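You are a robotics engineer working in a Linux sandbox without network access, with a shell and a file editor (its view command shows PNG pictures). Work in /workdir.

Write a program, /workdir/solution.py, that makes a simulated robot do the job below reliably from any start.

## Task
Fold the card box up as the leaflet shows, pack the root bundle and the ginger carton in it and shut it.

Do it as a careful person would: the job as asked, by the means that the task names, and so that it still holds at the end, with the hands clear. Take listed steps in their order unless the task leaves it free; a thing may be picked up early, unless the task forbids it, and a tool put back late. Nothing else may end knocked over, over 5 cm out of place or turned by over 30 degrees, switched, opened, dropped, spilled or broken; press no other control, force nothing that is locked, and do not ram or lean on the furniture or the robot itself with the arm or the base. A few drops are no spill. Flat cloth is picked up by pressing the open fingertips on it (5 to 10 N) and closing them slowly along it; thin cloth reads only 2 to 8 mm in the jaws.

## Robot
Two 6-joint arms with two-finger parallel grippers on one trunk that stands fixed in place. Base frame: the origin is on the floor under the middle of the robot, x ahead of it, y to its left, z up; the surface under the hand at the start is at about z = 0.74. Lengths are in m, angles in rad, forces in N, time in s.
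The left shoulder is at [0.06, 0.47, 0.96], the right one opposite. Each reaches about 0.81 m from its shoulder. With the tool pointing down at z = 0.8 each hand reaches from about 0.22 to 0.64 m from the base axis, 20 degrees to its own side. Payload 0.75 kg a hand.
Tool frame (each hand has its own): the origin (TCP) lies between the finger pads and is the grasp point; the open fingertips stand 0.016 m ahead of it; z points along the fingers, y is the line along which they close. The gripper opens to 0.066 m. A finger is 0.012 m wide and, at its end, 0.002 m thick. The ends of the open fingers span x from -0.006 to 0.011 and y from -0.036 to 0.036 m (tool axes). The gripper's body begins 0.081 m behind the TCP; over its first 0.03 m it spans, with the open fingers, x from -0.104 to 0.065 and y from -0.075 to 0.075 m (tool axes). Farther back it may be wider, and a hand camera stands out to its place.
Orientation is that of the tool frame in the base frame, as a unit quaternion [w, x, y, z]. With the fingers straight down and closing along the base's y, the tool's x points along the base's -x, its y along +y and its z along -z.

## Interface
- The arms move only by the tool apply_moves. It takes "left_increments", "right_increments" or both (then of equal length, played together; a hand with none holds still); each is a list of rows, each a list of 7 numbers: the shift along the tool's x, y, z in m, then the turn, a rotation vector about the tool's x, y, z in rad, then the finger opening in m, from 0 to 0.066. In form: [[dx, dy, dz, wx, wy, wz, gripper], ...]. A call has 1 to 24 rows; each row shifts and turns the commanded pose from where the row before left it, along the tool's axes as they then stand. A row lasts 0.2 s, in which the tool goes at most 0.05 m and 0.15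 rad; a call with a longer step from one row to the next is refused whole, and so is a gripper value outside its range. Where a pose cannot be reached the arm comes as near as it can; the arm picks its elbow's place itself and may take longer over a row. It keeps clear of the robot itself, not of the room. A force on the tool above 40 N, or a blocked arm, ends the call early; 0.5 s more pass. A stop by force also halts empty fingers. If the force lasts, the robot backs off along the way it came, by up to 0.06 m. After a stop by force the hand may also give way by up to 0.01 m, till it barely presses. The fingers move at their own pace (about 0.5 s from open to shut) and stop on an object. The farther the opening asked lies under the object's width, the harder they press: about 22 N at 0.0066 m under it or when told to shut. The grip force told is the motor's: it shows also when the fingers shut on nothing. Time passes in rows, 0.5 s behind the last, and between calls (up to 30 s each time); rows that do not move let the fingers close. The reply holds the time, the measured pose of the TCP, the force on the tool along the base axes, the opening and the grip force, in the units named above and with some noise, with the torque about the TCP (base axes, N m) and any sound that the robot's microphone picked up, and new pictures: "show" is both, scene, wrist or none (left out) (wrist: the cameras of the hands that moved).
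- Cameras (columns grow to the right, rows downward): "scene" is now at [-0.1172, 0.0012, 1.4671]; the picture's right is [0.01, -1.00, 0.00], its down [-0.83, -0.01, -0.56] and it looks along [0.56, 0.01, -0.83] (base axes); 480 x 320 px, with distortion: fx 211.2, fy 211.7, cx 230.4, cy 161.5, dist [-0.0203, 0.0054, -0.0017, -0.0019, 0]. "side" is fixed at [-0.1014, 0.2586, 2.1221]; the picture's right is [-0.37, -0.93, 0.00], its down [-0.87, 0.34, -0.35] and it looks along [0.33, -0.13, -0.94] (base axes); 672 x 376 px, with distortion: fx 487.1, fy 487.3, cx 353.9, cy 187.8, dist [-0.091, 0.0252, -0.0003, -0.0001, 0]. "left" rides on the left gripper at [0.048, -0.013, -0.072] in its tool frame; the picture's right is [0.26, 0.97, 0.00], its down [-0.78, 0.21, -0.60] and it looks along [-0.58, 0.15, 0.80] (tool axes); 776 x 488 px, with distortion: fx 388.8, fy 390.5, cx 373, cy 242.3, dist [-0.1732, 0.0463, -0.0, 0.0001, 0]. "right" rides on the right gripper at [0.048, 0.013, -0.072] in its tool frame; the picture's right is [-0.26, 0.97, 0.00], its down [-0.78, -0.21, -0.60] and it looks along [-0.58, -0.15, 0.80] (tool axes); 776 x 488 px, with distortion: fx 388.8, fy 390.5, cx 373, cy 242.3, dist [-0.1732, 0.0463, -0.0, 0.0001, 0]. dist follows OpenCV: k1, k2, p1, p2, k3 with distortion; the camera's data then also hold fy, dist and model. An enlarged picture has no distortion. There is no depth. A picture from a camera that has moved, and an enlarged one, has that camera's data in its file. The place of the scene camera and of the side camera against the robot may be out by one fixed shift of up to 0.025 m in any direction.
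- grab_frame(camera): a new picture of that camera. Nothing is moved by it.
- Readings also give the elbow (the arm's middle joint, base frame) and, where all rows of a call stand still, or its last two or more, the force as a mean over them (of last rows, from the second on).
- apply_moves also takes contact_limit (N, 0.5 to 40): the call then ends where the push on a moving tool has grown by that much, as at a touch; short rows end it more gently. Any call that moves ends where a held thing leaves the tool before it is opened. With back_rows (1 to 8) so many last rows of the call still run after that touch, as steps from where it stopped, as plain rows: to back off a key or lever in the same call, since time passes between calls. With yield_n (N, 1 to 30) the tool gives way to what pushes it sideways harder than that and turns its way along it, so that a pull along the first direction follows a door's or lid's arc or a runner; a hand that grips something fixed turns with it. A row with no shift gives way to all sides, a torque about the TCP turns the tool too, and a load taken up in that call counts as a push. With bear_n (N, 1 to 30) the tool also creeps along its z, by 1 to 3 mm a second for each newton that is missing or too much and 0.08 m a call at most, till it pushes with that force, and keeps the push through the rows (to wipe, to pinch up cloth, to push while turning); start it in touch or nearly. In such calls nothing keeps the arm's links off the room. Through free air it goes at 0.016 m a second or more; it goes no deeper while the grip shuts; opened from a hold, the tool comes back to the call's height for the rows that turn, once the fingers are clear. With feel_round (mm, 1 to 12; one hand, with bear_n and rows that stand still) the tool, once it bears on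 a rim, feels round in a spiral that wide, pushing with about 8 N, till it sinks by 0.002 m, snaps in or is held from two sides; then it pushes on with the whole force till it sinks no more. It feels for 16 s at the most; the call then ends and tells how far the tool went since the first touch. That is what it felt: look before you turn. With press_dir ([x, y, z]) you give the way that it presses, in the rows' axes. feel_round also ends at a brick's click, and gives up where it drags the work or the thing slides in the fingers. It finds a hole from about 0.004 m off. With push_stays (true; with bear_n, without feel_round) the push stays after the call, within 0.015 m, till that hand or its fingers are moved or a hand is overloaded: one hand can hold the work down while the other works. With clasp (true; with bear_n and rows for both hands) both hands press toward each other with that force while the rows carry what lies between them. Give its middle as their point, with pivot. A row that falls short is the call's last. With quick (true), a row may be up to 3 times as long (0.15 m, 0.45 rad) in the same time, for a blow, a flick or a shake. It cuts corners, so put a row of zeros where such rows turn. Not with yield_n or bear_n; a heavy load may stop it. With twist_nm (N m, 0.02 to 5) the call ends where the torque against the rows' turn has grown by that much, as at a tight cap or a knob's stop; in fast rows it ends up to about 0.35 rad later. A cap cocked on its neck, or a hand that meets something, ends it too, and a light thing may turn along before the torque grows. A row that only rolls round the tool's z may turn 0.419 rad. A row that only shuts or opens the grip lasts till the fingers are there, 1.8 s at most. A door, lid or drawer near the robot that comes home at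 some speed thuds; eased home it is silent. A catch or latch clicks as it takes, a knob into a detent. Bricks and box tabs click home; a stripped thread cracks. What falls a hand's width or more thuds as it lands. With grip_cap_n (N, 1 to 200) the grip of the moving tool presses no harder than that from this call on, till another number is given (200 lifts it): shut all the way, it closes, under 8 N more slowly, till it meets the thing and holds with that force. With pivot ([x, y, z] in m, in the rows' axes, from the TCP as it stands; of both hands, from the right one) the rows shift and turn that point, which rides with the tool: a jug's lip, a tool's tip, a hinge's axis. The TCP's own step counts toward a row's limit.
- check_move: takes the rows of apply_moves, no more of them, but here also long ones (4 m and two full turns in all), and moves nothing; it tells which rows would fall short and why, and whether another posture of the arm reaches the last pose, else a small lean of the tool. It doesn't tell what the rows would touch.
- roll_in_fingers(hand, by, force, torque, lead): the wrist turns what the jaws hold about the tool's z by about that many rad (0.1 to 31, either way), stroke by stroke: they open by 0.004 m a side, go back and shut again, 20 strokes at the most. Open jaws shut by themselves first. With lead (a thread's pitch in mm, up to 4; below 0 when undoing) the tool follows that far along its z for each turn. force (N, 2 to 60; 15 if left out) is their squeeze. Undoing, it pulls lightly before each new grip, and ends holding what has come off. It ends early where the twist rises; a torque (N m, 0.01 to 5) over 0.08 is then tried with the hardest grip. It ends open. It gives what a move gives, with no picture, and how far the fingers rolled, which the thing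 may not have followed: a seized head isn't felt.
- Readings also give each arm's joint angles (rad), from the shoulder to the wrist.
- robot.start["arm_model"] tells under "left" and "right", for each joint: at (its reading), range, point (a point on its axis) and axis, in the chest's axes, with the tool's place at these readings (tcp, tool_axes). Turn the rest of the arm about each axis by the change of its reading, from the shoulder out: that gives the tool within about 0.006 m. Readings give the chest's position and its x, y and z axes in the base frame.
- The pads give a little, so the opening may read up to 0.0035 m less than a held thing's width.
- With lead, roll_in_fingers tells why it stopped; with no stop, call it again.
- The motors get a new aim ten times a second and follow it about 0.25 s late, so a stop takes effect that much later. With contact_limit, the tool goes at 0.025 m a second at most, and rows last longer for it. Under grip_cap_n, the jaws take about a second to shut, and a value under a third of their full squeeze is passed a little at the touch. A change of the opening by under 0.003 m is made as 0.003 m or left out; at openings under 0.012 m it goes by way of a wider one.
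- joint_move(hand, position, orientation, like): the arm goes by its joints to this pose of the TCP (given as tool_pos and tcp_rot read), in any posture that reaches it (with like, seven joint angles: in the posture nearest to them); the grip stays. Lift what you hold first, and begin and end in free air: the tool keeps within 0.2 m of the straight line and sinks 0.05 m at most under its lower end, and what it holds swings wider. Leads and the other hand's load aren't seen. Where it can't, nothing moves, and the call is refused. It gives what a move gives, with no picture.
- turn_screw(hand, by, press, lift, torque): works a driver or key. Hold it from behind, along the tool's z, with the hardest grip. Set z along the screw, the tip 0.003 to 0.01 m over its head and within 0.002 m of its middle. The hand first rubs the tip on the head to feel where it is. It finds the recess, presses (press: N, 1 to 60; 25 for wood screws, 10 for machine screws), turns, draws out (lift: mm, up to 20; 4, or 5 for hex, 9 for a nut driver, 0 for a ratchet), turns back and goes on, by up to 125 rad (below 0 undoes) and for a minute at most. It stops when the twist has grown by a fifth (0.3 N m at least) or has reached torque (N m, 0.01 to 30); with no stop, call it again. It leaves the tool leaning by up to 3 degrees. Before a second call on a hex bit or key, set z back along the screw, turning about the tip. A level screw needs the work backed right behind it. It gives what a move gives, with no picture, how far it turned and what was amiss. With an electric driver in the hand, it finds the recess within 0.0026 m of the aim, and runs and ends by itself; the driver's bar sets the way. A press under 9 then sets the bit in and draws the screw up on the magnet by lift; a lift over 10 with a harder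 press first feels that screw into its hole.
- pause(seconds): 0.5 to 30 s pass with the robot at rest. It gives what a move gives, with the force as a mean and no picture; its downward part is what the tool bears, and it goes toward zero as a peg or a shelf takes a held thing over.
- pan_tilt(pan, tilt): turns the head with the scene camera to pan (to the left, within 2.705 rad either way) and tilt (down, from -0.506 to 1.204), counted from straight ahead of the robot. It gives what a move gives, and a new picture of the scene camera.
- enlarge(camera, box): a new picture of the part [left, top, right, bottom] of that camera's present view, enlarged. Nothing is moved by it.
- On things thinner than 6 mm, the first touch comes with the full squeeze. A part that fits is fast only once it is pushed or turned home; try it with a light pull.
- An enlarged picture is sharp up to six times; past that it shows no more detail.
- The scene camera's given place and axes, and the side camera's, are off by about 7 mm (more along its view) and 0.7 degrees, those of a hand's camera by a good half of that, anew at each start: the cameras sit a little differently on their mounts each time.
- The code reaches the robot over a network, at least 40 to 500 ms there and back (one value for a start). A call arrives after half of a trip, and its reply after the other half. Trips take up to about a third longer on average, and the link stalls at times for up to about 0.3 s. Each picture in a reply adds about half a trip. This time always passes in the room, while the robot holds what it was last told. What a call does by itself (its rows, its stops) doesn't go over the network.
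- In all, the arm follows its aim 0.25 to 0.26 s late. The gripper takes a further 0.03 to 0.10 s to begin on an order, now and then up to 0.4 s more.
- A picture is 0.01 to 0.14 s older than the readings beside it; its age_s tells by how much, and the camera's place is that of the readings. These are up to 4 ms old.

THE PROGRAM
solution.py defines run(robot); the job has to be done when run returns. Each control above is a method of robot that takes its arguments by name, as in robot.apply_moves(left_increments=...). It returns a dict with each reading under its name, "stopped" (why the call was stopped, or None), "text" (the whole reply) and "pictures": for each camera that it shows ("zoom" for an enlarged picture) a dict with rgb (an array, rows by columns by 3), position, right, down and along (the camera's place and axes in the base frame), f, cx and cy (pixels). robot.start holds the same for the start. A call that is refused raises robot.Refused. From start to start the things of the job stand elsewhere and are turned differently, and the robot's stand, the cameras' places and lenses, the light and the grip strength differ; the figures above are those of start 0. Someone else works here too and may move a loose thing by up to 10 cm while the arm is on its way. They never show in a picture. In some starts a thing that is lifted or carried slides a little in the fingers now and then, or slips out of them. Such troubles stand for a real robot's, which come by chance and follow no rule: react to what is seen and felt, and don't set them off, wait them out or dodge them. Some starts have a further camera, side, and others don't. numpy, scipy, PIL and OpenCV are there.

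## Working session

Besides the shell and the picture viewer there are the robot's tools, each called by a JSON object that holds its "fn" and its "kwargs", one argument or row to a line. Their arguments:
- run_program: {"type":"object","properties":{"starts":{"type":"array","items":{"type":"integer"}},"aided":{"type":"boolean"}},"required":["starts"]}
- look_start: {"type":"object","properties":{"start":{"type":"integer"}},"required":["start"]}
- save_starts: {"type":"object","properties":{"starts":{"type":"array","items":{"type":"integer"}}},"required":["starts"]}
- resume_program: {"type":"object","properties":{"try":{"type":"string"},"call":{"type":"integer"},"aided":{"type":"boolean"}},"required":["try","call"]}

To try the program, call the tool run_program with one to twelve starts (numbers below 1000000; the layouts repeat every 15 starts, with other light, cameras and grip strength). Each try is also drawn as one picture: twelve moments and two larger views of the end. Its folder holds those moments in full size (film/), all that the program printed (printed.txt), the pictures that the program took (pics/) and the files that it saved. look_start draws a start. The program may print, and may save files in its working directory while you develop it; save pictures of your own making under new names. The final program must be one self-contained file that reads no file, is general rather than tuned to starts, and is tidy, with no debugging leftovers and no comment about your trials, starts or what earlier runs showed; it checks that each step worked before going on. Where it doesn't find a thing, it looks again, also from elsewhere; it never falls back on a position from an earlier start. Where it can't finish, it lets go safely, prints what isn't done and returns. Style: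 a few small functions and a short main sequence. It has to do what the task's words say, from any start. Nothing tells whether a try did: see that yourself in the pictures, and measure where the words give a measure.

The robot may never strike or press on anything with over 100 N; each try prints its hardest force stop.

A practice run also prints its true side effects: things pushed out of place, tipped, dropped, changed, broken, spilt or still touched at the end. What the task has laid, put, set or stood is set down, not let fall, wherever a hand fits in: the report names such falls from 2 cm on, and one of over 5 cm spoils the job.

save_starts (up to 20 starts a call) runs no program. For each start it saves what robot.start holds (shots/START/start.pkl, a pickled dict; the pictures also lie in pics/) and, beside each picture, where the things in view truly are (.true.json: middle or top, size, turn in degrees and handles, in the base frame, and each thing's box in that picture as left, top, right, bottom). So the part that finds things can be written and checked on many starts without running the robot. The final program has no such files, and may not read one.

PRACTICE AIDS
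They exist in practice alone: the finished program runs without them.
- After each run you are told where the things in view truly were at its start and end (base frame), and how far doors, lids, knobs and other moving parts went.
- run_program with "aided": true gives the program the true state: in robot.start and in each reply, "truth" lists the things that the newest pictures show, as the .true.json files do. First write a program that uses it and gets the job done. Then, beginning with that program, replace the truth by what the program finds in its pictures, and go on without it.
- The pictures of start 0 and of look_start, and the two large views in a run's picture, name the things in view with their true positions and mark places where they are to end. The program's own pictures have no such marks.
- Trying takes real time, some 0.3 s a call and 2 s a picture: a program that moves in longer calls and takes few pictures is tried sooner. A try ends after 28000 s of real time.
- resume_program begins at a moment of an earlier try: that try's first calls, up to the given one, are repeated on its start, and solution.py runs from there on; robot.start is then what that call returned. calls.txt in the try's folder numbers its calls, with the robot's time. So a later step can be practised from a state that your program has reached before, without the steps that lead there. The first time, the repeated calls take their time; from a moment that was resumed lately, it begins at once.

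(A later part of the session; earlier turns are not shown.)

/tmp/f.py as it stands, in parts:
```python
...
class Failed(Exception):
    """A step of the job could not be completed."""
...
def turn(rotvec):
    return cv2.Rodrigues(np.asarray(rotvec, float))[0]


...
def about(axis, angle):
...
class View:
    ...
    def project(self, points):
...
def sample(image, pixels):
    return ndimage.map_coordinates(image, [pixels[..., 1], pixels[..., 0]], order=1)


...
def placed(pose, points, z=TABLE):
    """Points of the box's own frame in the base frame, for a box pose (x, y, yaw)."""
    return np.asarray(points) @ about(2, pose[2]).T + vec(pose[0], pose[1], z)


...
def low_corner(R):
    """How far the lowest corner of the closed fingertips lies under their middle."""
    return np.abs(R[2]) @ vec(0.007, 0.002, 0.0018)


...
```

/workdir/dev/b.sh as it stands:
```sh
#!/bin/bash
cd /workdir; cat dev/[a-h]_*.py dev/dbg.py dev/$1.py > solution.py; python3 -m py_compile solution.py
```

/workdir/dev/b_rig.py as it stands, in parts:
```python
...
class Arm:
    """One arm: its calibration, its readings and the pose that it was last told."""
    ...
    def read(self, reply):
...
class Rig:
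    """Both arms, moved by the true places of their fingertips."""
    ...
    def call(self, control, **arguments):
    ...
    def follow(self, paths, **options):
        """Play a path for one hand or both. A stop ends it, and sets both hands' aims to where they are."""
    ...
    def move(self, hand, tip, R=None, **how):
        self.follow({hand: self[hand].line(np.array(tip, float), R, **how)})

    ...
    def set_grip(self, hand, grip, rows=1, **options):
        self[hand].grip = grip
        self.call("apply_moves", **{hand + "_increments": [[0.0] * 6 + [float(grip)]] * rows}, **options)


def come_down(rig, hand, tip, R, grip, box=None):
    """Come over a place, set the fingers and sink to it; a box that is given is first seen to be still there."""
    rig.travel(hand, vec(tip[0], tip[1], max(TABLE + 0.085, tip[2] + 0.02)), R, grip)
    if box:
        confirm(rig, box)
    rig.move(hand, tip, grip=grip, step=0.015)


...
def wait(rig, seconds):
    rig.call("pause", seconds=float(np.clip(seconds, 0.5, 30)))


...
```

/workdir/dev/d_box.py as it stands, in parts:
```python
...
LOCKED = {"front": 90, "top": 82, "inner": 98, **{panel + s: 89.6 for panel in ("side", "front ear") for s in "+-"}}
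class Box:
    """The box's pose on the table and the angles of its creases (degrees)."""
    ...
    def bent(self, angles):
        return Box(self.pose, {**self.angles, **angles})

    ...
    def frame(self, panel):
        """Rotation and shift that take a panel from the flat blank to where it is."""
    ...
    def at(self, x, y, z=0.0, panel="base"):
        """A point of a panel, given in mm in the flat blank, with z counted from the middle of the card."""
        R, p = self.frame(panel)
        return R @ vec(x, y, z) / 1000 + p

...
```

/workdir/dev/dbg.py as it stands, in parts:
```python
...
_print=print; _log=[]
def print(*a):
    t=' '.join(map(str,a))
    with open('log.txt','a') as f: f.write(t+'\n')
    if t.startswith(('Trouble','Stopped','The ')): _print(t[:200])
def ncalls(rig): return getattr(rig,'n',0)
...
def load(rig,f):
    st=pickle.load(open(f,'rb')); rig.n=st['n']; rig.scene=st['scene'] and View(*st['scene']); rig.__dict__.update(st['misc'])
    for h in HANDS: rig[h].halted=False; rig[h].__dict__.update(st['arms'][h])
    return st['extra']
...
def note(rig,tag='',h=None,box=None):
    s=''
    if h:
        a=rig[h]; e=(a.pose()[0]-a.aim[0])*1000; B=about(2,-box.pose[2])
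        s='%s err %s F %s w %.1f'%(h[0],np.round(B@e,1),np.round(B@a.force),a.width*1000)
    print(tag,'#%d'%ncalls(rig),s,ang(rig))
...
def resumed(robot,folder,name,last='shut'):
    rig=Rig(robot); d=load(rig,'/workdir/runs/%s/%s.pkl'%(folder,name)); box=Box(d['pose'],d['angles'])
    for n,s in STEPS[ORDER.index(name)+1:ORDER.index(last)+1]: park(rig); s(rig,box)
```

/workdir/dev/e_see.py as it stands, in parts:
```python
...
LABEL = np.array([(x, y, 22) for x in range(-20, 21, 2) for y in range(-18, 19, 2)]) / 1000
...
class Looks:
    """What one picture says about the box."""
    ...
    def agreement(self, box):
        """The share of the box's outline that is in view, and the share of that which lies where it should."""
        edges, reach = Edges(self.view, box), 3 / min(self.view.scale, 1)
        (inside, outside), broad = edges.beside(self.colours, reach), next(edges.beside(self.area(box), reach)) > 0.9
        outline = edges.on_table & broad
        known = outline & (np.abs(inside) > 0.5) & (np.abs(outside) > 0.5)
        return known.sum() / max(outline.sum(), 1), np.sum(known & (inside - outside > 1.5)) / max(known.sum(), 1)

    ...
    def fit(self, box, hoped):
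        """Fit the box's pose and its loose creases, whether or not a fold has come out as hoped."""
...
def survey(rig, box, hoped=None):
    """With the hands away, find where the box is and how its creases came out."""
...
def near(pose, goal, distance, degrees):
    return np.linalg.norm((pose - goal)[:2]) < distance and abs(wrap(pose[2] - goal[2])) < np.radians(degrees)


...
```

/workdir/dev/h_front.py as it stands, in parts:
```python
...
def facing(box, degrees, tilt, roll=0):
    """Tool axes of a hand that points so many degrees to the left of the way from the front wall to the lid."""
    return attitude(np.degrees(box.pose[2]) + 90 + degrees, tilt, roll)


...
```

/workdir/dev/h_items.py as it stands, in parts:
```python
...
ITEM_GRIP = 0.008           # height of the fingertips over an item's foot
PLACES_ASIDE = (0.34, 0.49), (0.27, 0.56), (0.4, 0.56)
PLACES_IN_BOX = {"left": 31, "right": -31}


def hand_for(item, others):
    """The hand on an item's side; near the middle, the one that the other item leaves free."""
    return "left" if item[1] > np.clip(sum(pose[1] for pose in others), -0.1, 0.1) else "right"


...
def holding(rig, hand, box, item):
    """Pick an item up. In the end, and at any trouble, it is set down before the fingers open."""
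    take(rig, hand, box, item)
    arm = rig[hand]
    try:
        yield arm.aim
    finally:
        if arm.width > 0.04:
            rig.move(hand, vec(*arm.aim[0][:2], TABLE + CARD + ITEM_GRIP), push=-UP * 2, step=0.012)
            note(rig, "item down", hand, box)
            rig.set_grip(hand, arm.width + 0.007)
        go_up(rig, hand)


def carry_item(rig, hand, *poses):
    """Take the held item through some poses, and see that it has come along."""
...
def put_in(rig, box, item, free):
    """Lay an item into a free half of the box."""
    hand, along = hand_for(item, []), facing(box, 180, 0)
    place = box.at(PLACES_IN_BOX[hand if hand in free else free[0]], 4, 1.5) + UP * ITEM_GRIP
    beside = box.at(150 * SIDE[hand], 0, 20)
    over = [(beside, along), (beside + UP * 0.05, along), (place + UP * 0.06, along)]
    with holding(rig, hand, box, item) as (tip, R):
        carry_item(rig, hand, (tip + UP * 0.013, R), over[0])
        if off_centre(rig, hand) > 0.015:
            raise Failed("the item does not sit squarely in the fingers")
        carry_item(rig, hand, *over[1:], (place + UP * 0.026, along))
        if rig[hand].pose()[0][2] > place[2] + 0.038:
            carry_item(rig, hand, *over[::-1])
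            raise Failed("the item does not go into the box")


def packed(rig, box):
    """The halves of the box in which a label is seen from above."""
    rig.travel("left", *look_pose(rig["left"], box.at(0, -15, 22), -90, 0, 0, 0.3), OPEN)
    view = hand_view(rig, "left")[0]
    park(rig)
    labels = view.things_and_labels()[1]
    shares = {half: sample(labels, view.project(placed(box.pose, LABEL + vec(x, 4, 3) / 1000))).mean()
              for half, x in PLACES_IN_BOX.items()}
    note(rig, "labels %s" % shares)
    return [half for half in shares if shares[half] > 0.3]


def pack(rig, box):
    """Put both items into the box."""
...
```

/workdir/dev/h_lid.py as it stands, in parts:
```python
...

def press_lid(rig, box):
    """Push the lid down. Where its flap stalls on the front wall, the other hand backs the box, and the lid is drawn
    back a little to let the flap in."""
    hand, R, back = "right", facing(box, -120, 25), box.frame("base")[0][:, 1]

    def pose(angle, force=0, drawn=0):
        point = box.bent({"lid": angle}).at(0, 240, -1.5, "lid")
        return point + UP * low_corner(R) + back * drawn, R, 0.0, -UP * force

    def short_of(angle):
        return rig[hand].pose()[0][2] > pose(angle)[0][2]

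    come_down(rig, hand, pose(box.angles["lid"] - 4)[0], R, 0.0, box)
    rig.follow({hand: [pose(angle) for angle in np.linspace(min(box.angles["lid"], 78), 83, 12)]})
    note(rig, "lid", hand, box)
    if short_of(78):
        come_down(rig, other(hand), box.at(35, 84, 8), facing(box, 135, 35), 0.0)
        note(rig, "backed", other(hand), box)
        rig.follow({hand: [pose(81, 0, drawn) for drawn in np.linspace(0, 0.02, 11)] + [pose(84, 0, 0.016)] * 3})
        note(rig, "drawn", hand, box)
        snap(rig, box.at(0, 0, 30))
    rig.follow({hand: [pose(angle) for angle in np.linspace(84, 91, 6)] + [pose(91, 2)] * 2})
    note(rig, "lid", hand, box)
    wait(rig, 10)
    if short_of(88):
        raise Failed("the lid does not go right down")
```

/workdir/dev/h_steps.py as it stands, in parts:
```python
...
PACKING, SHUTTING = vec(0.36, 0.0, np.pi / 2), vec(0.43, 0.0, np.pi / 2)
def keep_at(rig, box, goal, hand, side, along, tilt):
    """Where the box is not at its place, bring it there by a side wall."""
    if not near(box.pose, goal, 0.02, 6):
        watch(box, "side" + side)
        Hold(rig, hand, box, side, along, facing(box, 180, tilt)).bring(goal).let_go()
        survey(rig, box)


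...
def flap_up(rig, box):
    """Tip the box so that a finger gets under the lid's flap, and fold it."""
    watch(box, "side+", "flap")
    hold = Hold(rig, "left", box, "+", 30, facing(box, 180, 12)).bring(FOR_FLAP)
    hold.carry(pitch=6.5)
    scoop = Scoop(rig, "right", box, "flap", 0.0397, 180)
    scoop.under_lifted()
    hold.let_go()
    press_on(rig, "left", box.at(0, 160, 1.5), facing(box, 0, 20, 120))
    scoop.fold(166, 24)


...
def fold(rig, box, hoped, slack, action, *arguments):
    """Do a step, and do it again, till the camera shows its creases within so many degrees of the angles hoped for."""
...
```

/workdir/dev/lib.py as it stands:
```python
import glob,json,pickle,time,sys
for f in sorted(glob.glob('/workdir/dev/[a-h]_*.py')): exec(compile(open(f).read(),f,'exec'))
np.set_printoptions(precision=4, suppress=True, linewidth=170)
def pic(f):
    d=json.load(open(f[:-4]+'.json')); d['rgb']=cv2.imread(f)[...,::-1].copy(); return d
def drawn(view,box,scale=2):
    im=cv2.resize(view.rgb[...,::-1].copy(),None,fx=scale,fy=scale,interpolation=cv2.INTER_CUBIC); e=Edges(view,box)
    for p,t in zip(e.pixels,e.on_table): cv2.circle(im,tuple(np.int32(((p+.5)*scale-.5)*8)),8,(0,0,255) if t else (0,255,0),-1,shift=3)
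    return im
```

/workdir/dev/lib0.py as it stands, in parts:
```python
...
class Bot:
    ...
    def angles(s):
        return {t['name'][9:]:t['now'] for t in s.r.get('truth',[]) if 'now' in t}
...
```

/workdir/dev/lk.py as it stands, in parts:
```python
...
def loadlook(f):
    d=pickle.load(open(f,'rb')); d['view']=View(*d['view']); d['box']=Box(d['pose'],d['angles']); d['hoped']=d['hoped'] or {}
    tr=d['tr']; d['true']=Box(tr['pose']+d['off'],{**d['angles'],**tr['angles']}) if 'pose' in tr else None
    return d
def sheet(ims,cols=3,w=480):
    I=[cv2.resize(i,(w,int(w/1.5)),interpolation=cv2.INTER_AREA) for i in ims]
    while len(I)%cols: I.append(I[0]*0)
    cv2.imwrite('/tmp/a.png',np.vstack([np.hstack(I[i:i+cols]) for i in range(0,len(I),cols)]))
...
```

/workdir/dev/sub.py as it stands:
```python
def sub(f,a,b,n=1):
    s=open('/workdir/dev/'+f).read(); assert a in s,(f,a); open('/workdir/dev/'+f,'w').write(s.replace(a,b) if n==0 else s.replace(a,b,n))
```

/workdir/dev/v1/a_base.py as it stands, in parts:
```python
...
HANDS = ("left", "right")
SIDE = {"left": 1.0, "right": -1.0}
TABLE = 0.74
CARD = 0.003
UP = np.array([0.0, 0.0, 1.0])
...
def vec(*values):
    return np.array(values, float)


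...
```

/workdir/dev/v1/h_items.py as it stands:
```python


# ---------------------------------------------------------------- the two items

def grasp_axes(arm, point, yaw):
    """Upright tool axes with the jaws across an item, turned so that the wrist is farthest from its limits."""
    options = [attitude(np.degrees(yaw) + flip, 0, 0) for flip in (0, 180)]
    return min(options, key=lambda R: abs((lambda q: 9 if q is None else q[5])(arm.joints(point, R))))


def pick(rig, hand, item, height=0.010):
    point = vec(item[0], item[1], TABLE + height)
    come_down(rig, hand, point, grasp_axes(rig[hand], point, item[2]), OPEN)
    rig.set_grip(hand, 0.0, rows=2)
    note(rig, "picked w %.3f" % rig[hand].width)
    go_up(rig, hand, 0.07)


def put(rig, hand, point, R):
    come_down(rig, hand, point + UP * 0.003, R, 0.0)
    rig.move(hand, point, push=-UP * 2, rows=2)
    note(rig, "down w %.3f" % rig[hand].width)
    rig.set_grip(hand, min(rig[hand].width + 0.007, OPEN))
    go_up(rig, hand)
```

```bash
cd /workdir; tail -n +14 runs/054_start107/log.txt | cut -c1-200; ls runs/054_start107/pics | tail -22 | tr '\n' ' '; cat dev/mont.py
```

```text
tuck #448 r err [-1.8 -1.6  0.4] F [-10.   9.  10.] w 0.0 
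LOOK #453 survey BAD [0.442 0.003 1.588] [ 0.4 -0.6 -0.2] back=90(88) lid=60(60) wing+=88(88) wing-=87(94)
lid #457 r err [ 2.8 -0.8 10.9] F [-14.  17.  11.] w 0.0 lid=75 llw=87 rlw=88 bw=91
backed #459 l err [-1.5  0.6  1.1] F [9. 5. 9.] w 0.0 
drawn #460 r err [1.  0.3 8.5] F [-15.  15.   9.] w 0.0 
lid #462 r err [ 9.2 -3.5 22.1] F [-2.  3. 20.] w 0.0 
Trouble: the lid does not go right down
lid #474 r err [ 2.6 -0.6  5.5] F [-7.  8.  6.] w 0.0 rs=90
lid #475 r err [ 7.3 -4.3 20. ] F [-0.  2. 17.] w 0.0 
Trouble: the lid does not go right down
lid #486 r err [ 3.2 -1.   7.7] F [-5.  7.  8.] w 0.0 
lid #487 r err [ 6.6 -3.6 22.4] F [-17.  19.  18.] w 0.0 
Trouble: the lid does not go right down
lid #498 r err [ 1.1 -1.   5.1] F [-10.   9.   6.] w 0.0 
lid #499 r err [ 5.2 -3.7 19.8] F [-12.  13.  16.] w 0.0 
Trouble: the lid does not go right down
498_zoom.json 498_zoom.png 511_zoom.json 511_zoom.png 513_zoom.json 513_zoom.png 519_zoom.json 519_zoom.png 528_zoom.json 528_zoom.png 530_zoom.json 530_zoom.png 541_zoom.json 541_zoom.png 543_zoom.json 543_zoom.png 553_zoom.json 553_zoom.png 555_zoom.json 555_zoom.png 566_zoom.json 566_zoom.png import sys,glob,cv2,numpy as np
run=glob.glob(f'/workdir/runs/{int(sys.argv[1]):03d}_*')[0]
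pat=sys.argv[2] if len(sys.argv)>2 else 'zoom'
cols=int(sys.argv[3]) if len(sys.argv)>3 else 3
w=int(sys.argv[4]) if len(sys.argv)>4 else 480
sl=eval('slice(%s)'%sys.argv[5]) if len(sys.argv)>5 else slice(None)
fs=sorted(f for f in glob.glob(run+'/pics/*.png') if any(p in f.split('/')[-1] for p in pat.split(',')) and not f.split('/')[-1].startswith('000'))[sl]
I=[]
for f in fs:
    im=cv2.imread(f); im=np.clip(255*(im/255.)**0.8,0,255).astype(np.uint8)
    im=cv2.resize(im,(w,int(w/1.6)),interpolation=cv2.INTER_AREA); cv2.putText(im,f.split('/')[-1][:3],(3,16),0,0.55,(0,255,255),2); I.append(im)
while len(I)%cols: I.append(I[0]*0)
cv2.imwrite('/tmp/a.png',np.vstack([np.hstack(I[i:i+cols]) for i in range(0,len(I),cols)]))
```

```bash
cd /workdir; ls runs/053_start107/pics | grep -v json | tail -22 | tr '\n' ' '; python3 - <<'E'
import cv2,glob,numpy as np
a=sorted(glob.glob('/workdir/runs/053_start107/pics/*_left.png'))[-1]; print(a)
b='/workdir/runs/054_start107/pics/519_zoom.png'
A=cv2.imread(a); B=cv2.imread(b); B=cv2.resize(B,(732,488))
cv2.imwrite('/tmp/a.png',np.hstack([A,B]))
E
```

```text
444_right.png 449_right.png 457_left.png 459_zoom.png 460_scene.png 462_left.png 467_left.png 475_left.png 477_zoom.png 479_zoom.png 483_zoom.png 489_zoom.png 494_zoom.png 506_zoom.png 508_zoom.png 520_zoom.png 522_zoom.png 533_zoom.png 536_zoom.png 546_zoom.png 548_zoom.png 558_zoom.png /workdir/runs/053_start107/pics/475_left.png
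```

View /tmp/a.png

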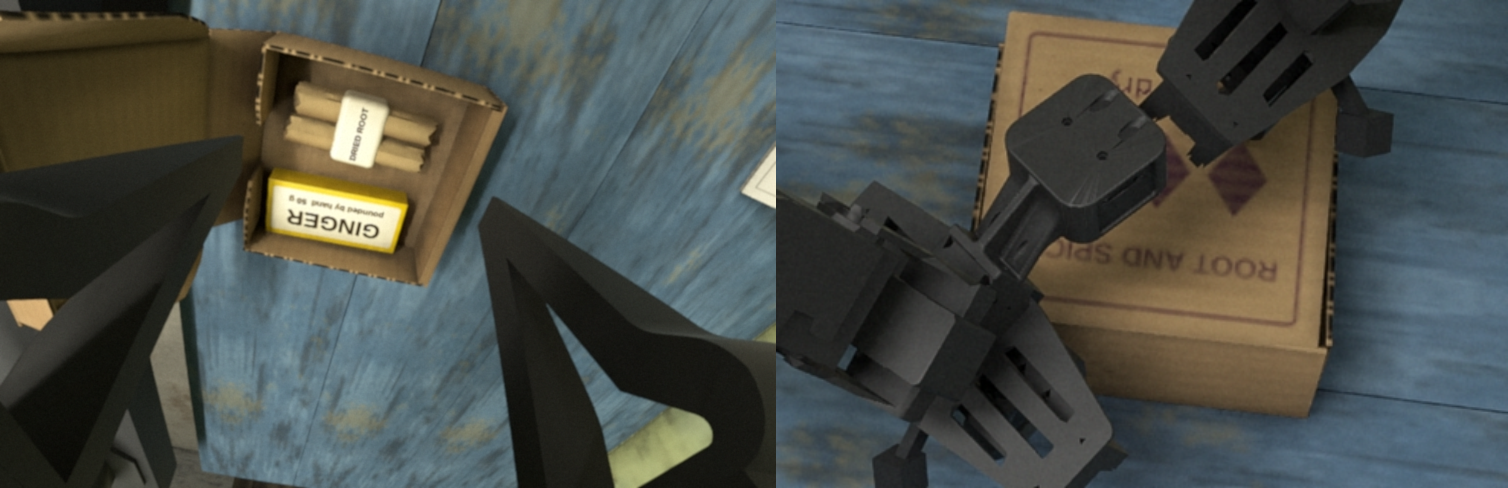

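```bash
cd /workdir; ls runs/053_start107 | grep -v "^look" | tr '\n' ' '; cat runs/053_start107/pics/475_left.json | head -c 600; ls runs/053_start107/pics | grep true | head -3; cat > dev/e29.py <<'E'
def items(rig,tag,cam='scene'):
    r=rig.call('grab_frame',camera=cam); T={t['name']:t for t in r['truth']}
    b=T['card box']; B=about(2,-np.radians(b['yaw']))
    for n in ('root bundle','ginger carton'):
        if n in T: _print(tag,n,np.round(B@(np.array(T[n]['centre'])-b['centre'])*1000,1),round(T[n]['yaw']-b['yaw']),T[n].get('size'))
def run(robot):
    rig=Rig(robot); d=load(rig,'/workdir/runs/053_start107/pack.pkl'); box=Box(d['pose'],d['angles'])
    items(rig,'packed'); survey(rig,box); keep_at(rig, box, SHUTTING, "left", "+", -10, 0); items(rig,'moved')
E
dev/b.sh e29
```

```text
back_wall.pkl calibrate.pkl calls.txt clear_table.pkl ears_in.pkl film film.png front_wall.pkl log.txt pack.pkl pics place_blank.pkl printed.txt sides_up.pkl solution.py wings_and_flap.pkl {"position": [0.3385, 0.1261, 1.0261], "right": [0.9786, 0.2044, 0.0268], "down": [0.1461, -0.7796, 0.609], "along": [0.1454, -0.592, -0.7927], "f": 388.8, "cx": 373.0, "cy": 242.3, "fy": 390.5, "dist": [-0.1732, 0.0463, -0.0, 0.0001, 0], "model": "radial", "age_s": 0.03}
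```

{"fn": "resume_program", "kwargs": {
  "try": "053_start107",
  "call": 424,
  "aided": true
}}

```text
start 107: the program ran to its end; ended at 1146 s after 14 calls; force stops 0; side effects: none; picture: runs/055_start107/film.png
truly, at the start (base frame, m): card box middle [0.499, 0.013, 0.741], turned 9.0 degrees; root bundle middle [0.47, 0.422, 0.751], turned -89.0 degrees; card box inside top [0.499, 0.015, 0.743], turned 9.0 degrees; ginger carton middle [0.331, -0.305, 0.75], turned 144.0 degrees; card box left front ear middle [0.416, -0.104, 0.741], turned to -0.0 degrees (shut 90.0, open 0.0); card box left side middle [0.4, -0.003, 0.741], turned to -0.0 degrees (shut 90.0, open 0.0); card box left lid wing middle [0.377, 0.195, 0.741], turned to 0.0 degrees (shut 90.0, open 0.0); card box left back ear middle [0.383, 0.096, 0.741], turned to 0.0 degrees (shut 90.0, open 0.0); card box front wall middle [0.515, -0.086, 0.741], turned to -0.0 degrees (shut 90.0, open 0.0); card box wall top middle [0.52, -0.113, 0.741], turned to -0.0 degrees (shut 90.0, open 0.0); card box inner wall middle [0.524, -0.14, 0.741], turned to 0.0 degrees (shut 90.0, open 0.0); card box lid middle [0.467, 0.207, 0.741], turned to 0.0 degrees (shut 90.0, open 0.0); card box back wall middle [0.482, 0.112, 0.741], turned to -0.0 degrees (shut 90.0, open 0.0); card box lid flap middle [0.452, 0.296, 0.741], turned to 0.0 degrees (shut 90.0, open 0.0); card box right lid wing middle [0.556, 0.224, 0.741], turned to 0.0 degrees (shut 90.0, open 0.0); card box right front ear middle [0.615, -0.072, 0.741], turned to -0.0 degrees (shut 90.0, open 0.0)
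truly, at the end (base frame, m): card box middle [0.432, 0.001, 0.741], turned 89.0 degrees; root bundle middle [0.427, 0.026, 0.754], turned -2.0 degrees; card box inside top [0.43, 0.001, 0.743], turned 89.0 degrees; ginger carton middle [0.423, -0.047, 0.753], turned -179.0 degrees
truly, parts that move: card box left front ear turns from 90 (shut) to 0 (open) degrees: -0 at the start, -0 to 89.6 on the way, 89.6 at the end; card box left side turns from 90 (shut) to 0 (open) degrees: -0 at the start, -0 to 88.9 on the way, 88.9 at the end; card box left lid wing turns from 90 (shut) to 0 (open) degrees: 0 at the start, 0 to 56.9 on the way, 56.9 at the end; card box left back ear turns from 90 (shut) to 0 (open) degrees: 0 at the start, 0 to 88.5 on the way, 88.4 at the end; card box front wall turns from 90 (shut) to 0 (open) degrees: -0 at the start, -0 to 89.5 on the way, 89.5 at the end; card box wall top turns from 90 (shut) to 0 (open) degrees: -0 at the start, -0 to 81.5 on the way, 81.5 at the end; card box inner wall turns from 90 (shut) to 0 (open) degrees: 0 at the start, 0 to 97.5 on the way, 97.5 at the end; card box lid turns from 90 (shut) to 0 (open) degrees: 0 at the start, 0 to 17.1 on the way, 17 at the end
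packed root bundle [26.  5. 13.] -91 [0.11, 0.05, 0.022]
packed ginger carton [-48.   9.  12.] -268 [0.11, 0.05, 0.021]
moved root bundle [24.9  5.4 13. ] -91 [0.11, 0.05, 0.022]
moved ginger carton [-48.1   8.2  12. ] -268 [0.11, 0.05, 0.021]
```

```bash
cd /workdir; sed -n 113,130p runs/053_start107/log.txt | cut -c1-160; for d in runs/053_*; do echo $d; grep -h "^item down" $d/log.txt | tail -2 | cut -c1-100; done; python3 - <<'E'
import cv2,glob,numpy as np
p='/workdir/runs/053_start107/pics/'
I=[cv2.resize(cv2.imread(p+n),(600,378)) for n in ('457_left.png','459_zoom.png','477_zoom.png')]
cv2.imwrite('/tmp/a.png',np.hstack(I))
E
```

```text
  t None
pinched #381 l err [ 1.6 -0.6 -0.2] F [-1.  3.  8.] w 1.8 bw=46 lbe=88 lid=17
carried #383 l err [ 1.4 -0.5 -0. ] F [16. 13.  5.] w 1.8 
item [ 0.3421 -0.4868  1.9455] seen [array([ 0.3435, -0.4884,  1.9165])] #392  
item w 0.048 z 0.009 #395  
item w 0.048 z 0.021 #396  
item off 0.002 #397  
item w 0.048 z 0.034 #398  
item down #399 r err [-1.4  1.9  0.7] F [-0. -0. 10.] w 48.3 
labels {'left': np.float32(0.0), 'right': np.float32(0.7919243)} #406  
item [0.344  0.491  1.7738] seen [array([0.3413, 0.4889, 1.8116])] #410  
item w 0.048 z 0.007 #413  
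item w 0.048 z 0.020 #414  
item off 0.000 #415  
item w 0.048 z 0.035 #416  
item down #417 l err [ 1.5  1.4 -0.3] F [-5. -1. 11.] w 48.3 
labels {'left': np.float32(0.7779651), 'right': np.float32(0.71740294)} #424  
CHECKPOINT pack call 424
runs/053_start102
item down #389 r err [-1.   1.9  0.3] F [ 6. -4. 14.] w 48.6 
item down #407 l err [1.  1.9 0.3] F [-4. -5. 10.] w 48.6 
runs/053_start103
item down #380 r err [0.3 0.8 1.3] F [-9.  7. 10.] w 48.2 
item down #398 l err [2.  1.4 1.3] F [-3. -1. 13.] w 48.4 
runs/053_start107
item down #399 r err [-1.4  1.9  0.7] F [-0. -0. 10.] w 48.3 
item down #417 l err [ 1.5  1.4 -0.3] F [-5. -1. 11.] w 48.3 
runs/053_start108
item down #376 r err [0.1 1.2 5.7] F [ 3. -2. 19.] w 48.3 
item down #394 l err [0.8 2.  2.1] F [ 6.  5. 11.] w 48.6 
runs/053_start111
item down #371 r err [0.1 0.9 0.5] F [ 5. -2. 12.] w 48.2 
item down #389 l err [ 0.8  1.7 -0.4] F [-8. -5. 12.] w 48.2 
runs/053_start112
item down #387 r err [-2.8  1.5  1.4] F [-16.  12.  14.] w 48.1 
item down #405 l err [3.  1.9 2.4] F [-0. -0. 11.] w 48.5 
runs/053_start113
item down #381 r err [-1.1  0.6 -0. ] F [-5.  3. 10.] w 48.6 
item down #399 l err [-0.   1.3  0.9] F [-3. -1. 10.] w 48.6 
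runs/053_start114
item down #379 r err [-2.2  1.7  1.1] F [10. -7. 15.] w 48.4 
item down #397 l err [ 1.4  0.8 -0.5] F [-2. -1. 13.] w 48.4 
runs/053_start115
item down #391 r err [-0.5  0.7  2.9] F [-2.  1. 18.] w 48.2 
item down #409 l err [0.2 0.6 2.1] F [-1. -1. 12.] w 48.2 
runs/053_start116
item down #398 r err [-1.3  0.5 -0.3] F [ 2. -1.  8.] w 48.0 
item down #416 l err [1.5 0.9 0.5] F [ 3.  2. 12.] w 48.4 
runs/053_start117
item down #395 r err [-0.2  1.9  4. ] F [ 8. -4. 15.] w 48.5 
item down #413 l err [ 0.8  2.5 -0.6] F [-1. -1. 10.] w 48.3 
runs/053_start118
```

View /tmp/a.png

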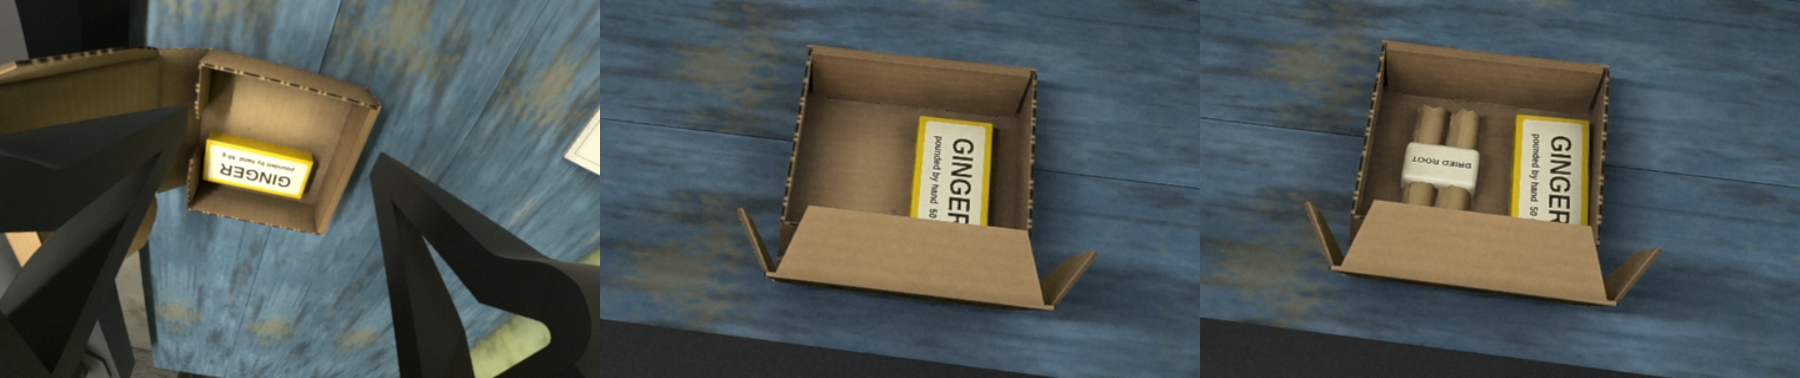

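```bash
cd /workdir/dev; python3 - <<'E'
from sub import sub
s=open('h_lid.py').read()
i=s.index('def press_lid')
s=s[:i]+'''def press_lid(rig, box):
    """Push the lid down with the closed fingertips, and feel that it has gone all the way."""
    hand, R = "right", facing(box, -120, 25)

    def pose(angle, force=0):
        return box.bent({"lid": angle}).at(0, 240, -1.5, "lid") + UP * low_corner(R), R, 0.0, -UP * force

    come_down(rig, hand, pose(box.angles["lid"] - 4)[0], R, 0.0, box)
    rig.follow({hand: [pose(angle) for angle in np.linspace(min(box.angles["lid"], 78), 91, 16)] + [pose(91, 2)] * 2})
    note(rig, "lid", hand, box)
    wait(rig, 10)
    if rig[hand].pose()[0][2] > pose(88)[0][2]:
        raise Failed("the lid does not go right down")
'''
open('h_lid.py','w').write(s)
sub('h_steps.py','scoop.fold(166, 24)','scoop.fold(165, 22)')
sub('h_items.py','''    """Lay an item into a free half of the box."""
    hand, along = hand_for(item, []), facing(box, 180, 0)
    place = box.at(PLACES_IN_BOX[hand if hand in free else free[0]], 4, 1.5) + UP * ITEM_GRIP
    beside = box.at(150 * SIDE[hand], 0, 20)
    over = [(beside, along), (beside + UP * 0.05, along), (place + UP * 0.06, along)]
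''','''    """Lay an item into a free half of the box. With the first, the hand leans away from the wall and so gets it
    far enough out to leave room for the fingers beside the second."""
    hand, along = hand_for(item, []), facing(box, 180, 0)
    out, lean = SIDE[hand if hand in free else free[0]] * (vec(33, -10) if len(free) == 2 else vec(26.5, 0))
    place, leaning = box.at(out, 4, 1.5) + UP * ITEM_GRIP, turn(box.frame("base")[0][:, 1] * np.radians(lean)) @ along
    beside = box.at(150 * SIDE[hand], 0, 20)
    over = [(beside, along), (beside + UP * 0.05, along), (place + UP * 0.06, leaning)]
''')
sub('h_items.py','carry_item(rig, hand, *over[1:], (place + UP * 0.026, along))','carry_item(rig, hand, *over[1:], (place + UP * 0.026, leaning))')
sub('h_items.py','''PLACES_IN_BOX = {"left": 31, "right": -31}
''','')
sub('h_items.py','''    shares = {half: sample(labels, view.project(placed(box.pose, LABEL + vec(x, 4, 3) / 1000))).mean()
              for half, x in PLACES_IN_BOX.items()}
''','''    shares = {half: sample(labels, view.project(placed(box.pose, LABEL + vec(31 * SIDE[half], 4, 3) / 1000))).mean()
              for half in HANDS}
''')
E
cat >> dbg.py <<'E'
def in_box(rig,tag):
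    T={t['name']:t for t in rig.reply.get('truth',[])}
    if 'card box' in T:
        b=T['card box']; B=about(2,-np.radians(b['yaw']))
        print('INBOX',tag,np.round(b['centre'][:2],3),b['yaw'],*['%s %s %d'%(n[:6],np.round(B@(np.array(T[n]['centre'])-b['centre'])*1000),(T[n]['yaw']-b['yaw'])%180-90) for n in ('root bundle','ginger carton') if n in T])
_packed=packed
def packed(rig,box):
    hv=globals()['hand_view']
    def spy(rig,hand):
        r=hv(rig,hand); in_box(rig,'#%d'%ncalls(rig)); pickle.dump(dict(view=(r[0].picture,r[0].position,r[0].axes),pose=box.pose,truth=rig.reply.get('truth'),off=getattr(rig,'off',0)),open('packed%03d.pk'%ncalls(rig),'wb')); return r
    globals()['hand_view']=spy
    try: return _packed(rig,box)
    finally: globals()['hand_view']=hv
def which(robot,run,name):
    import glob
    q=np.r_[Arm('left',robot.start).q,Arm('right',robot.start).q]
    def d(f):
        a=pickle.load(open(f,'rb'))['arms']; return np.abs(np.r_[a['left']['q'],a['right']['q']]-q).max()
    return min(glob.glob('/workdir/runs/%s_*/%s.pkl'%(run,name)),key=d).split('/')[-2]
E
cat > e29.py <<'E'
def run(robot):
    f=which(robot,'053','back_wall'); print(f); resumed(robot,f,'back_wall')
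E
./b.sh e29; grep -H "CHECKPOINT back_wall" ../runs/053_*/log.txt | sed 's/.*runs.//'
```

```text
053_start102/log.txt:CHECKPOINT back_wall call 366
053_start103/log.txt:CHECKPOINT back_wall call 357
053_start107/log.txt:CHECKPOINT back_wall call 376
053_start108/log.txt:CHECKPOINT back_wall call 353
053_start111/log.txt:CHECKPOINT back_wall call 348
053_start112/log.txt:CHECKPOINT back_wall call 364
053_start113/log.txt:CHECKPOINT back_wall call 358
053_start114/log.txt:CHECKPOINT back_wall call 356
053_start115/log.txt:CHECKPOINT back_wall call 368
053_start116/log.txt:CHECKPOINT back_wall call 375
053_start117/log.txt:CHECKPOINT back_wall call 372
```

{"fn": "resume_program", "kwargs": {
  "try": "053_start107",
  "call": 376,
  "aided": true
}}

```text
start 107: the program ran to its end; ended at 1217 s after 86 calls; force stops 0; side effects: none; picture: runs/056_start107/film.png
truly, at the start (base frame, m): card box middle [0.499, 0.013, 0.741], turned 9.0 degrees; root bundle middle [0.47, 0.422, 0.751], turned -89.0 degrees; card box inside top [0.499, 0.015, 0.743], turned 9.0 degrees; ginger carton middle [0.331, -0.305, 0.75], turned 144.0 degrees; card box left front ear middle [0.416, -0.104, 0.741], turned to -0.0 degrees (shut 90.0, open 0.0); card box left side middle [0.4, -0.003, 0.741], turned to -0.0 degrees (shut 90.0, open 0.0); card box left lid wing middle [0.377, 0.195, 0.741], turned to 0.0 degrees (shut 90.0, open 0.0); card box left back ear middle [0.383, 0.096, 0.741], turned to 0.0 degrees (shut 90.0, open 0.0); card box front wall middle [0.515, -0.086, 0.741], turned to -0.0 degrees (shut 90.0, open 0.0); card box wall top middle [0.52, -0.113, 0.741], turned to -0.0 degrees (shut 90.0, open 0.0); card box inner wall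 middle [0.524, -0.14, 0.741], turned to 0.0 degrees (shut 90.0, open 0.0); card box lid middle [0.467, 0.207, 0.741], turned to 0.0 degrees (shut 90.0, open 0.0); card box back wall middle [0.482, 0.112, 0.741], turned to -0.0 degrees (shut 90.0, open 0.0); card box lid flap middle [0.452, 0.296, 0.741], turned to 0.0 degrees (shut 90.0, open 0.0); card box right lid wing middle [0.556, 0.224, 0.741], turned to 0.0 degrees (shut 90.0, open 0.0); card box right front ear middle [0.615, -0.072, 0.741], turned to -0.0 degrees (shut 90.0, open 0.0)
truly, at the end (base frame, m): card box middle [0.444, -0.001, 0.741], turned 90.0 degrees; root bundle middle [0.442, 0.026, 0.754], turned -1.0 degrees; card box inside top [0.443, -0.001, 0.743], turned 90.0 degrees; ginger carton middle [0.436, -0.04, 0.753], turned -180.0 degrees
truly, parts that move: card box left front ear turns from 90 (shut) to 0 (open) degrees: -0 at the start, -13.1 to 150.6 on the way, 89.6 at the end; card box left side turns from 90 (shut) to 0 (open) degrees: -0 at the start, -0 to 140.8 on the way, 89.3 at the end; card box left lid wing turns from 90 (shut) to 0 (open) degrees: 0 at the start, -0.1 to 103.6 on the way, 87.7 at the end; card box left back ear turns from 90 (shut) to 0 (open) degrees: 0 at the start, -13.1 to 148 on the way, 90 at the end; card box front wall turns from 90 (shut) to 0 (open) degrees: -0 at the start, -0 to 91 on the way, 89.5 at the end; card box wall top turns from 90 (shut) to 0 (open) degrees: -0 at the start, -0.1 to 98.7 on the way, 81.6 at the end; card box inner wall turns from 90 (shut) to 0 (open) degrees: 0 at the start, 0 to 106 on the way, 97.5 at the end; card box lid turns from 90 (shut) to 0 (open) degrees: 0 at the start, -1.1 to 91.6 on the way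, 91.6 at the end
```

```bash
cd /workdir; grep -h "^053\|INBOX\|item down\|^lid\|Trouble" runs/056_*/log.txt | cut -c1-170
```

```text
053_start107
item down #399 r err [-1.3  1.5  4.2] F [-10.   7.  15.] w 47.9 
INBOX #406 [0.36  0.001] 90.0 root b [486.  14.  10.] -78 ginger [-36.   9.  12.] 0
item down #418 l err [ 1.8  0.6 -1.3] F [ 2.  2. 11.] w 48.3 
INBOX #424 [0.361 0.005] 90.0 root b [27.  5. 13.] -2 ginger [-39.  10.  12.] 0
lid #458 r err [-0.   0.1 -2. ] F [-11.  10.   6.] w 0.0 lid=90 llw=88 rlw=88 bw=90
```

```bash
cd /workdir/dev; python3 - <<'E'
from sub import sub
sub('h_items.py','''rig.move(hand, vec(*arm.aim[0][:2], TABLE + CARD + ITEM_GRIP), push=-UP * 2, step=0.012)''','''rig.move(hand, vec(*arm.aim[0][:2], TABLE + CARD + ITEM_GRIP + 0.001), step=0.012)''')
sub('h_items.py','rig.set_grip(hand, arm.width + 0.007)','rig.set_grip(hand, arm.width + 0.006)')
E
cd ..
for d in runs/053_* runs/051_*; do echo "$d"; grep -h "^nipped\|^raised\|^touch\|side.* stands" $d/log.txt | sed 's/ err \[[^]]*\]//; s/F \[[^]]*\]//; s/#[0-9]*//' | tr -s ' ' | tr '\n' ';' | cut -c1-420; echo; done 2>/dev/null | head -48
```

```text
runs/053_start102
nipped r w 59.8 ;raised r w 59.2 rs=12;raised r w 58.4 rs=17;raised r w 57.7 rs=25;touch r w 64.8 ;nipped l w 59.2 ls=1;raised l w 58.8 ls=11;raised l w 58.1 ls=17;raised l w 57.0 ls=25;touch l w 65.1 ;

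runs/053_start103
nipped r w 59.0 ;raised r w 58.7 rs=11;raised r w 58.0 rs=17;raised r w 57.2 rs=24;touch r w 65.3 ;nipped l w 60.1 ;raised l w 58.9 ls=12;raised l w 58.1 ls=17;raised l w 57.4 ls=25;touch l w 65.7 ;

runs/053_start107
nipped r w 61.2 ;raised r w 60.9 rs=12;raised r w 60.2 rs=17;raised r w 59.5 rs=26;touch r w 65.5 ;nipped l w 58.4 ;raised l w 58.1 ls=11;raised l w 57.4 ls=16;raised l w 45.8 ls=4;touch l w 65.5 ;

runs/053_start108
nipped r w 60.5 ;raised r w 59.8 rs=12;raised r w 59.2 rs=18;raised r w 58.5 rs=25;touch r w 65.3 ;nipped l w 59.8 ;raised l w 59.5 ls=12;raised l w 58.8 ls=17;raised l w 57.8 ls=25;touch l w 65.6 ;

runs/053_start111
nipped r w 59.6 ;raised r w 59.1 rs=12;raised r w 58.7 rs=17;raised r w 57.8 rs=25;touch r w 65.2 ;nipped l w 55.3 ;raised l w 51.2 ls=10;touch l w 65.5 ;The side- stands at only 37 degrees.;touch l w 65.4 ;

runs/053_start112
nipped r w 59.2 ;raised r w 58.8 rs=12;raised r w 58.1 rs=17;raised r w 57.3 rs=25;touch r w 65.1 ;nipped l w 58.5 ;raised l w 57.7 ls=11;raised l w 57.3 ls=17;raised l w 56.6 ls=24;touch l w 65.9 ;

runs/053_start113
nipped r w 60.5 ;raised r w 59.8 rs=12;raised r w 59.5 rs=18;raised r w 58.8 rs=25;touch r w 64.8 ;nipped l w 58.8 ;raised l w 58.4 ls=11;raised l w 57.7 ls=17;raised l w 56.7 ls=25;touch l w 65.1 ;

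runs/053_start114
nipped r w 60.0 ;raised r w 59.6 rs=12;raised r w 59.0 rs=17;raised r w 58.0 rs=25;touch r w 65.4 ;nipped l w 60.4 ;raised l w 60.0 ls=11;raised l w 59.2 ls=17;raised l w 58.2 ls=25;touch l w 65.4 ;

runs/053_start115
nipped r w 60.5 ;raised r w 60.0 rs=12;raised r w 59.5 rs=17;raised r w 58.6 rs=25;touch r w 64.8 ;nipped l w 58.8 ;raised l w 58.3 ls=11;raised l w 57.8 ls=16;raised l w 56.9 ls=24;touch l w 65.3 ;

runs/053_start116
nipped r w 59.5 ;raised r w 58.9 rs=11;raised r w 58.3 rs=17;raised r w 57.7 rs=25;touch r w 65.1 ;nipped l w 60.5 ;raised l w 59.8 ls=12;raised l w 59.2 ls=18;raised l w 58.3 ls=26;touch l w 65.4 ;

runs/053_start117
nipped r w 59.8 ;raised r w 59.4 rs=12;raised r w 58.7 rs=17;raised r w 57.9 rs=25;touch r w 65.0 ;nipped l w 60.5 ;raised l w 59.8 ls=12;raised l w 59.4 ls=18;raised l w 58.4 ls=25;touch l w 65.1 ;

runs/053_start118

runs/051_start15
nipped r w 59.8 ;raised r w 59.0 rs=12;raised r w 58.3 rs=18;raised r w 57.6 rs=25;touch r w 65.2 ;nipped l w 58.7 ;raised l w 58.3 ls=11;raised l w 57.6 ls=17;raised l w 56.9 ls=24;touch l w 65.5 ;

runs/051_start17
nipped r w 60.4 rfe=1;raised r w 60.0 rs=12;raised r w 59.7 rs=17;raised r w 58.9 rs=25;touch r w 65.0 ;nipped l w 58.5 ;raised l w 58.1 ls=12;raised l w 57.8 ls=18;raised l w 57.0 ls=25;touch l w 65.0 ;

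runs/051_start19
nipped r w 60.0 ;raised r w 59.7 rs=12;raised r w 59.0 rs=17;raised r w 58.1 rs=25;touch r w 65.1 ;nipped l w 58.7 ;raised l w 58.3 ls=11;raised l w 57.6 ls=17;raised l w 57.0 ls=24;touch l w 65.3 ;

runs/051_start20
nipped r w 60.2 ;raised r w 59.8 rs=12;raised r w 59.2 rs=17;raised r w 58.2 rs=25;touch r w 65.0 ;nipped l w 59.5 ;raised l w 59.2 ls=12;raised l w 58.6 ls=17;raised l w 57.8 ls=25;touch l w 65.0 ;

runs/051_start21
```

```bash
cd /workdir; grep -h -A1 "^item \[" runs/053_*/log.txt | grep "^item w" | awk '{print $3,$5}' | sort | uniq -c | tr '\n' ';'; echo; grep -n -B4 -A4 "STOPPED" runs/053_start102/log.txt | cut -c1-220; echo; sed -n '/CHECKPOINT back_wall/,$p' runs/053_start117/log.txt | grep -v "^tuck" | cut -c1-170
```

```text
      1 0.000 0.009;      2 0.048 0.006;      3 0.048 0.007;      9 0.048 0.008;      9 0.048 0.009;      3 0.048 0.010;      2 0.048 0.011;      2 0.049 0.007;      4 0.049 0.008;      5 0.049 0.009;      3 0.049 0.010;      2 0.049 0.011;
3-OFF [ 1.785  -3.8739  0.    ] -0.937767960299295
4-CHECKPOINT calibrate call 42
5-  t None
6-item [ 0.3741 -0.2605  1.7315] seen [array([ 0.3737, -0.2587,  1.6789])] #45  
7:   STOPPED 48 stopped in row 1 (right hand): the force on the tool passed its limit at 47 N (the readings are from after the stop); the commanded pose is now the me
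8-item w 0.063 z 0.015 #48  
9-Trouble: the item is not in the right hand
10-item [ 0.3178 -0.3038  1.8632] seen [array([ 0.3165, -0.3026,  1.8261])] #57  
11-item w 0.049 z 0.008 #60  
--
72-insist -2.0 #250 l err [ 0.1 -0.2 -2. ] F [  9. -11.   6.] w 44.1 iw=33 lfe=93 rfe=93
73-insist 0.9 #251 l err [1.5 0.1 0.9] F [ 6. -9.  8.] w 41.3 iw=35 lfe=93 rfe=92
74-insist 0.5 #252 l err [ 2.6 -0.6  0.5] F [  9. -11.   6.] w 38.8 iw=40
75-insist -0.3 #253 l err [ 2.5  0.4 -0.3] F [  9. -11.   7.] w 36.0 iw=46 lfe=91 rfe=91
76:   STOPPED 254 stopped in row 3 (left hand): the held thing left the tool; the commanded pose is now the measured one
77-insist 0.9 #255 l err [-1.5  1.5  0.9] F [  9. -10.   4.] w 28.3 iw=57 wt=98 lfe=90 rfe=90
78-insist 0.9 #256 l err [-1.6  1.9  0.9] F [ 6. -8.  4.] w 28.3 
79-squeezed 0.0178 #257  iw=89 fw=89 wt=79 ls=89 rs=89
80-insist -1.5 #259 l err [ 0.7  0.8 -1.5] F [ 6. -5.  2.] w 21.7 fw=90 iw=100

CHECKPOINT back_wall call 372
  t None
pinched #377 l err [ 0.4 -0.6 -0. ] F [-2.  5.  8.] w 1.9 bw=46 lid=17
carried #379 l err [1.2 0.2 0.2] F [15. 13.  3.] w 1.9 
item [ 0.3432 -0.4905  1.341 ] seen [array([ 0.3416, -0.4884,  1.2694])] #388  
item w 0.049 z 0.010 #391  
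item w 0.049 z 0.022 #392  
item off 0.002 #393  
item w 0.049 z 0.036 #394  
item down #395 r err [-0.2  1.9  4. ] F [ 8. -4. 15.] w 48.5 
labels {'left': np.float32(0.0), 'right': np.float32(0.6563121)} #402  
item [0.3422 0.4919 2.6827] seen [array([0.3416, 0.4907, 2.656 ])] #406  
item w 0.048 z 0.008 #409  
item w 0.048 z 0.020 #410  bw=45
item off -0.003 #411  
item w 0.048 z 0.036 #412  
item down #413 l err [ 0.8  2.5 -0.6] F [-1. -1. 10.] w 48.3 
labels {'left': np.float32(0.7026202), 'right': np.float32(0.75904566)} #420  
CHECKPOINT pack call 420
  t 1062.9
LOOK #423 confirm BAD [0.36  0.    1.553] None 
Trouble: the box is no longer where it was
LOOK #429 survey BAD [0.36  0.    1.553] [0.2 0.2 0. ] back=45(50) lid=17(10) wing+=56(55) wing-=58(56)
The back stands at only 50 degrees.
pinched #433 l err [-0.2  1.5 -0.9] F [-7. -4.  7.] w 1.9 rs=89
carried #434 l err [-0.6  2.3 -0.9] F [17. 18.  2.] w 1.9 
lid #461 r err [ 0.5  0.3 -0.6] F [-14.  15.   5.] w 0.0 lid=78 llw=87 rlw=87 bw=90
lid #462 r err [-0.2  0.8 -1.8] F [-3.  4.  6.] w 0.0 lid=91 ls=89
LOOK #466 survey BAD [ 0.44  -0.001  1.553] [ 0.  -1.1 -0.1] lid=92(85)
CHECKPOINT shut call 466
  t None
The box is folded, packed and shut.
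```

```bash
cd /workdir/dev; cat > /tmp/t.py <<'E'
import sys; sys.argv=['x']
exec(open('/workdir/dev/lk.py').read())
ims=[]
for run in sorted(glob.glob('/workdir/runs/053_*')):
  for fn in sorted(glob.glob(run+'/look*.pk')):
    d=loadlook(fn)
    if not d['true'] or isinstance(d['off'],int) or d['hoped'] or not 30<d['true'].angles['back']<60 or not near(d['true'].pose,PACKING,0.03,10): continue
    L=Looks(d['view']); f=L.fit(d['box'],d['hoped']); t=Box(f.pose,{**d['true'].angles,**LOCKED})
    K=('back','lid','flap','wing+','wing-')
    if L.agreement(f)[1]<0.9: print(fn[-14:],[round(d['box'].angles[k]) for k in K],[round(f.angles[k]) for k in K],[round(t.angles[k]) for k in K],np.round([L.agreement(f)[1],L.agreement(t)[1],L.agreement(Box(f.pose,d['box'].angles))[1]],2))
    if fn.endswith('117/look423.pk'): ims+=[drawn(d['view'],f,3)[150:900,200:1250],drawn(d['view'],t,3)[150:900,200:1250]]
sheet(ims,2,800)
E
python3 /tmp/t.py
```

```text
103/look388.pk [47, 16, 106, 52, 53] [52, 7, 108, 52, 50] [45, 17, 104, 54, 54] [0.88 1.   0.99]
103/look406.pk [52, 7, 108, 52, 50] [52, 8, 109, 47, 50] [45, 17, 104, 54, 54] [0.72 1.   0.88]
107/look384.pk [46, 17, 97, 59, 58] [52, 9, 105, 53, 52] [46, 17, 101, 60, 57] [0.86 0.98 0.99]
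111/look397.pk [46, 17, 106, 57, 52] [51, 10, 105, 56, 49] [45, 17, 104, 59, 53] [0.84 1.   0.99]
112/look377.pk [46, 17, 99, 59, 58] [50, 12, 106, 57, 55] [45, 18, 104, 60, 58] [0.82 1.   1.  ]
113/look371.pk [46, 17, 98, 51, 48] [49, 12, 105, 49, 46] [45, 17, 104, 53, 49] [0.84 1.   1.  ]
114/look369.pk [45, 18, 95, 56, 55] [52, 8, 102, 52, 50] [45, 18, 101, 58, 54] [0.72 1.   1.  ]
114/look387.pk [52, 8, 102, 52, 50] [51, 10, 104, 53, 51] [45, 17, 101, 58, 54] [0.75 1.   0.7 ]
114/look405.pk [51, 10, 104, 53, 51] [49, 11, 102, 54, 51] [44, 17, 101, 58, 54] [0.84 1.   0.72]
117/look421.pk [43, 20, 103, 55, 58] [53, 7, 104, 55, 58] [45, 17, 102, 56, 58] [0.83 0.99 0.99]
117/look423.pk [53, 7, 104, 55, 58] [52, 8, 107, 55, 57] [45, 17, 102, 56, 58] [0.69 0.99 0.79]
117/look431.pk [50, 10, 104, 55, 56] [53, 7, 105, 55, 58] [45, 17, 102, 56, 58] [0.81 1.   0.73]
```

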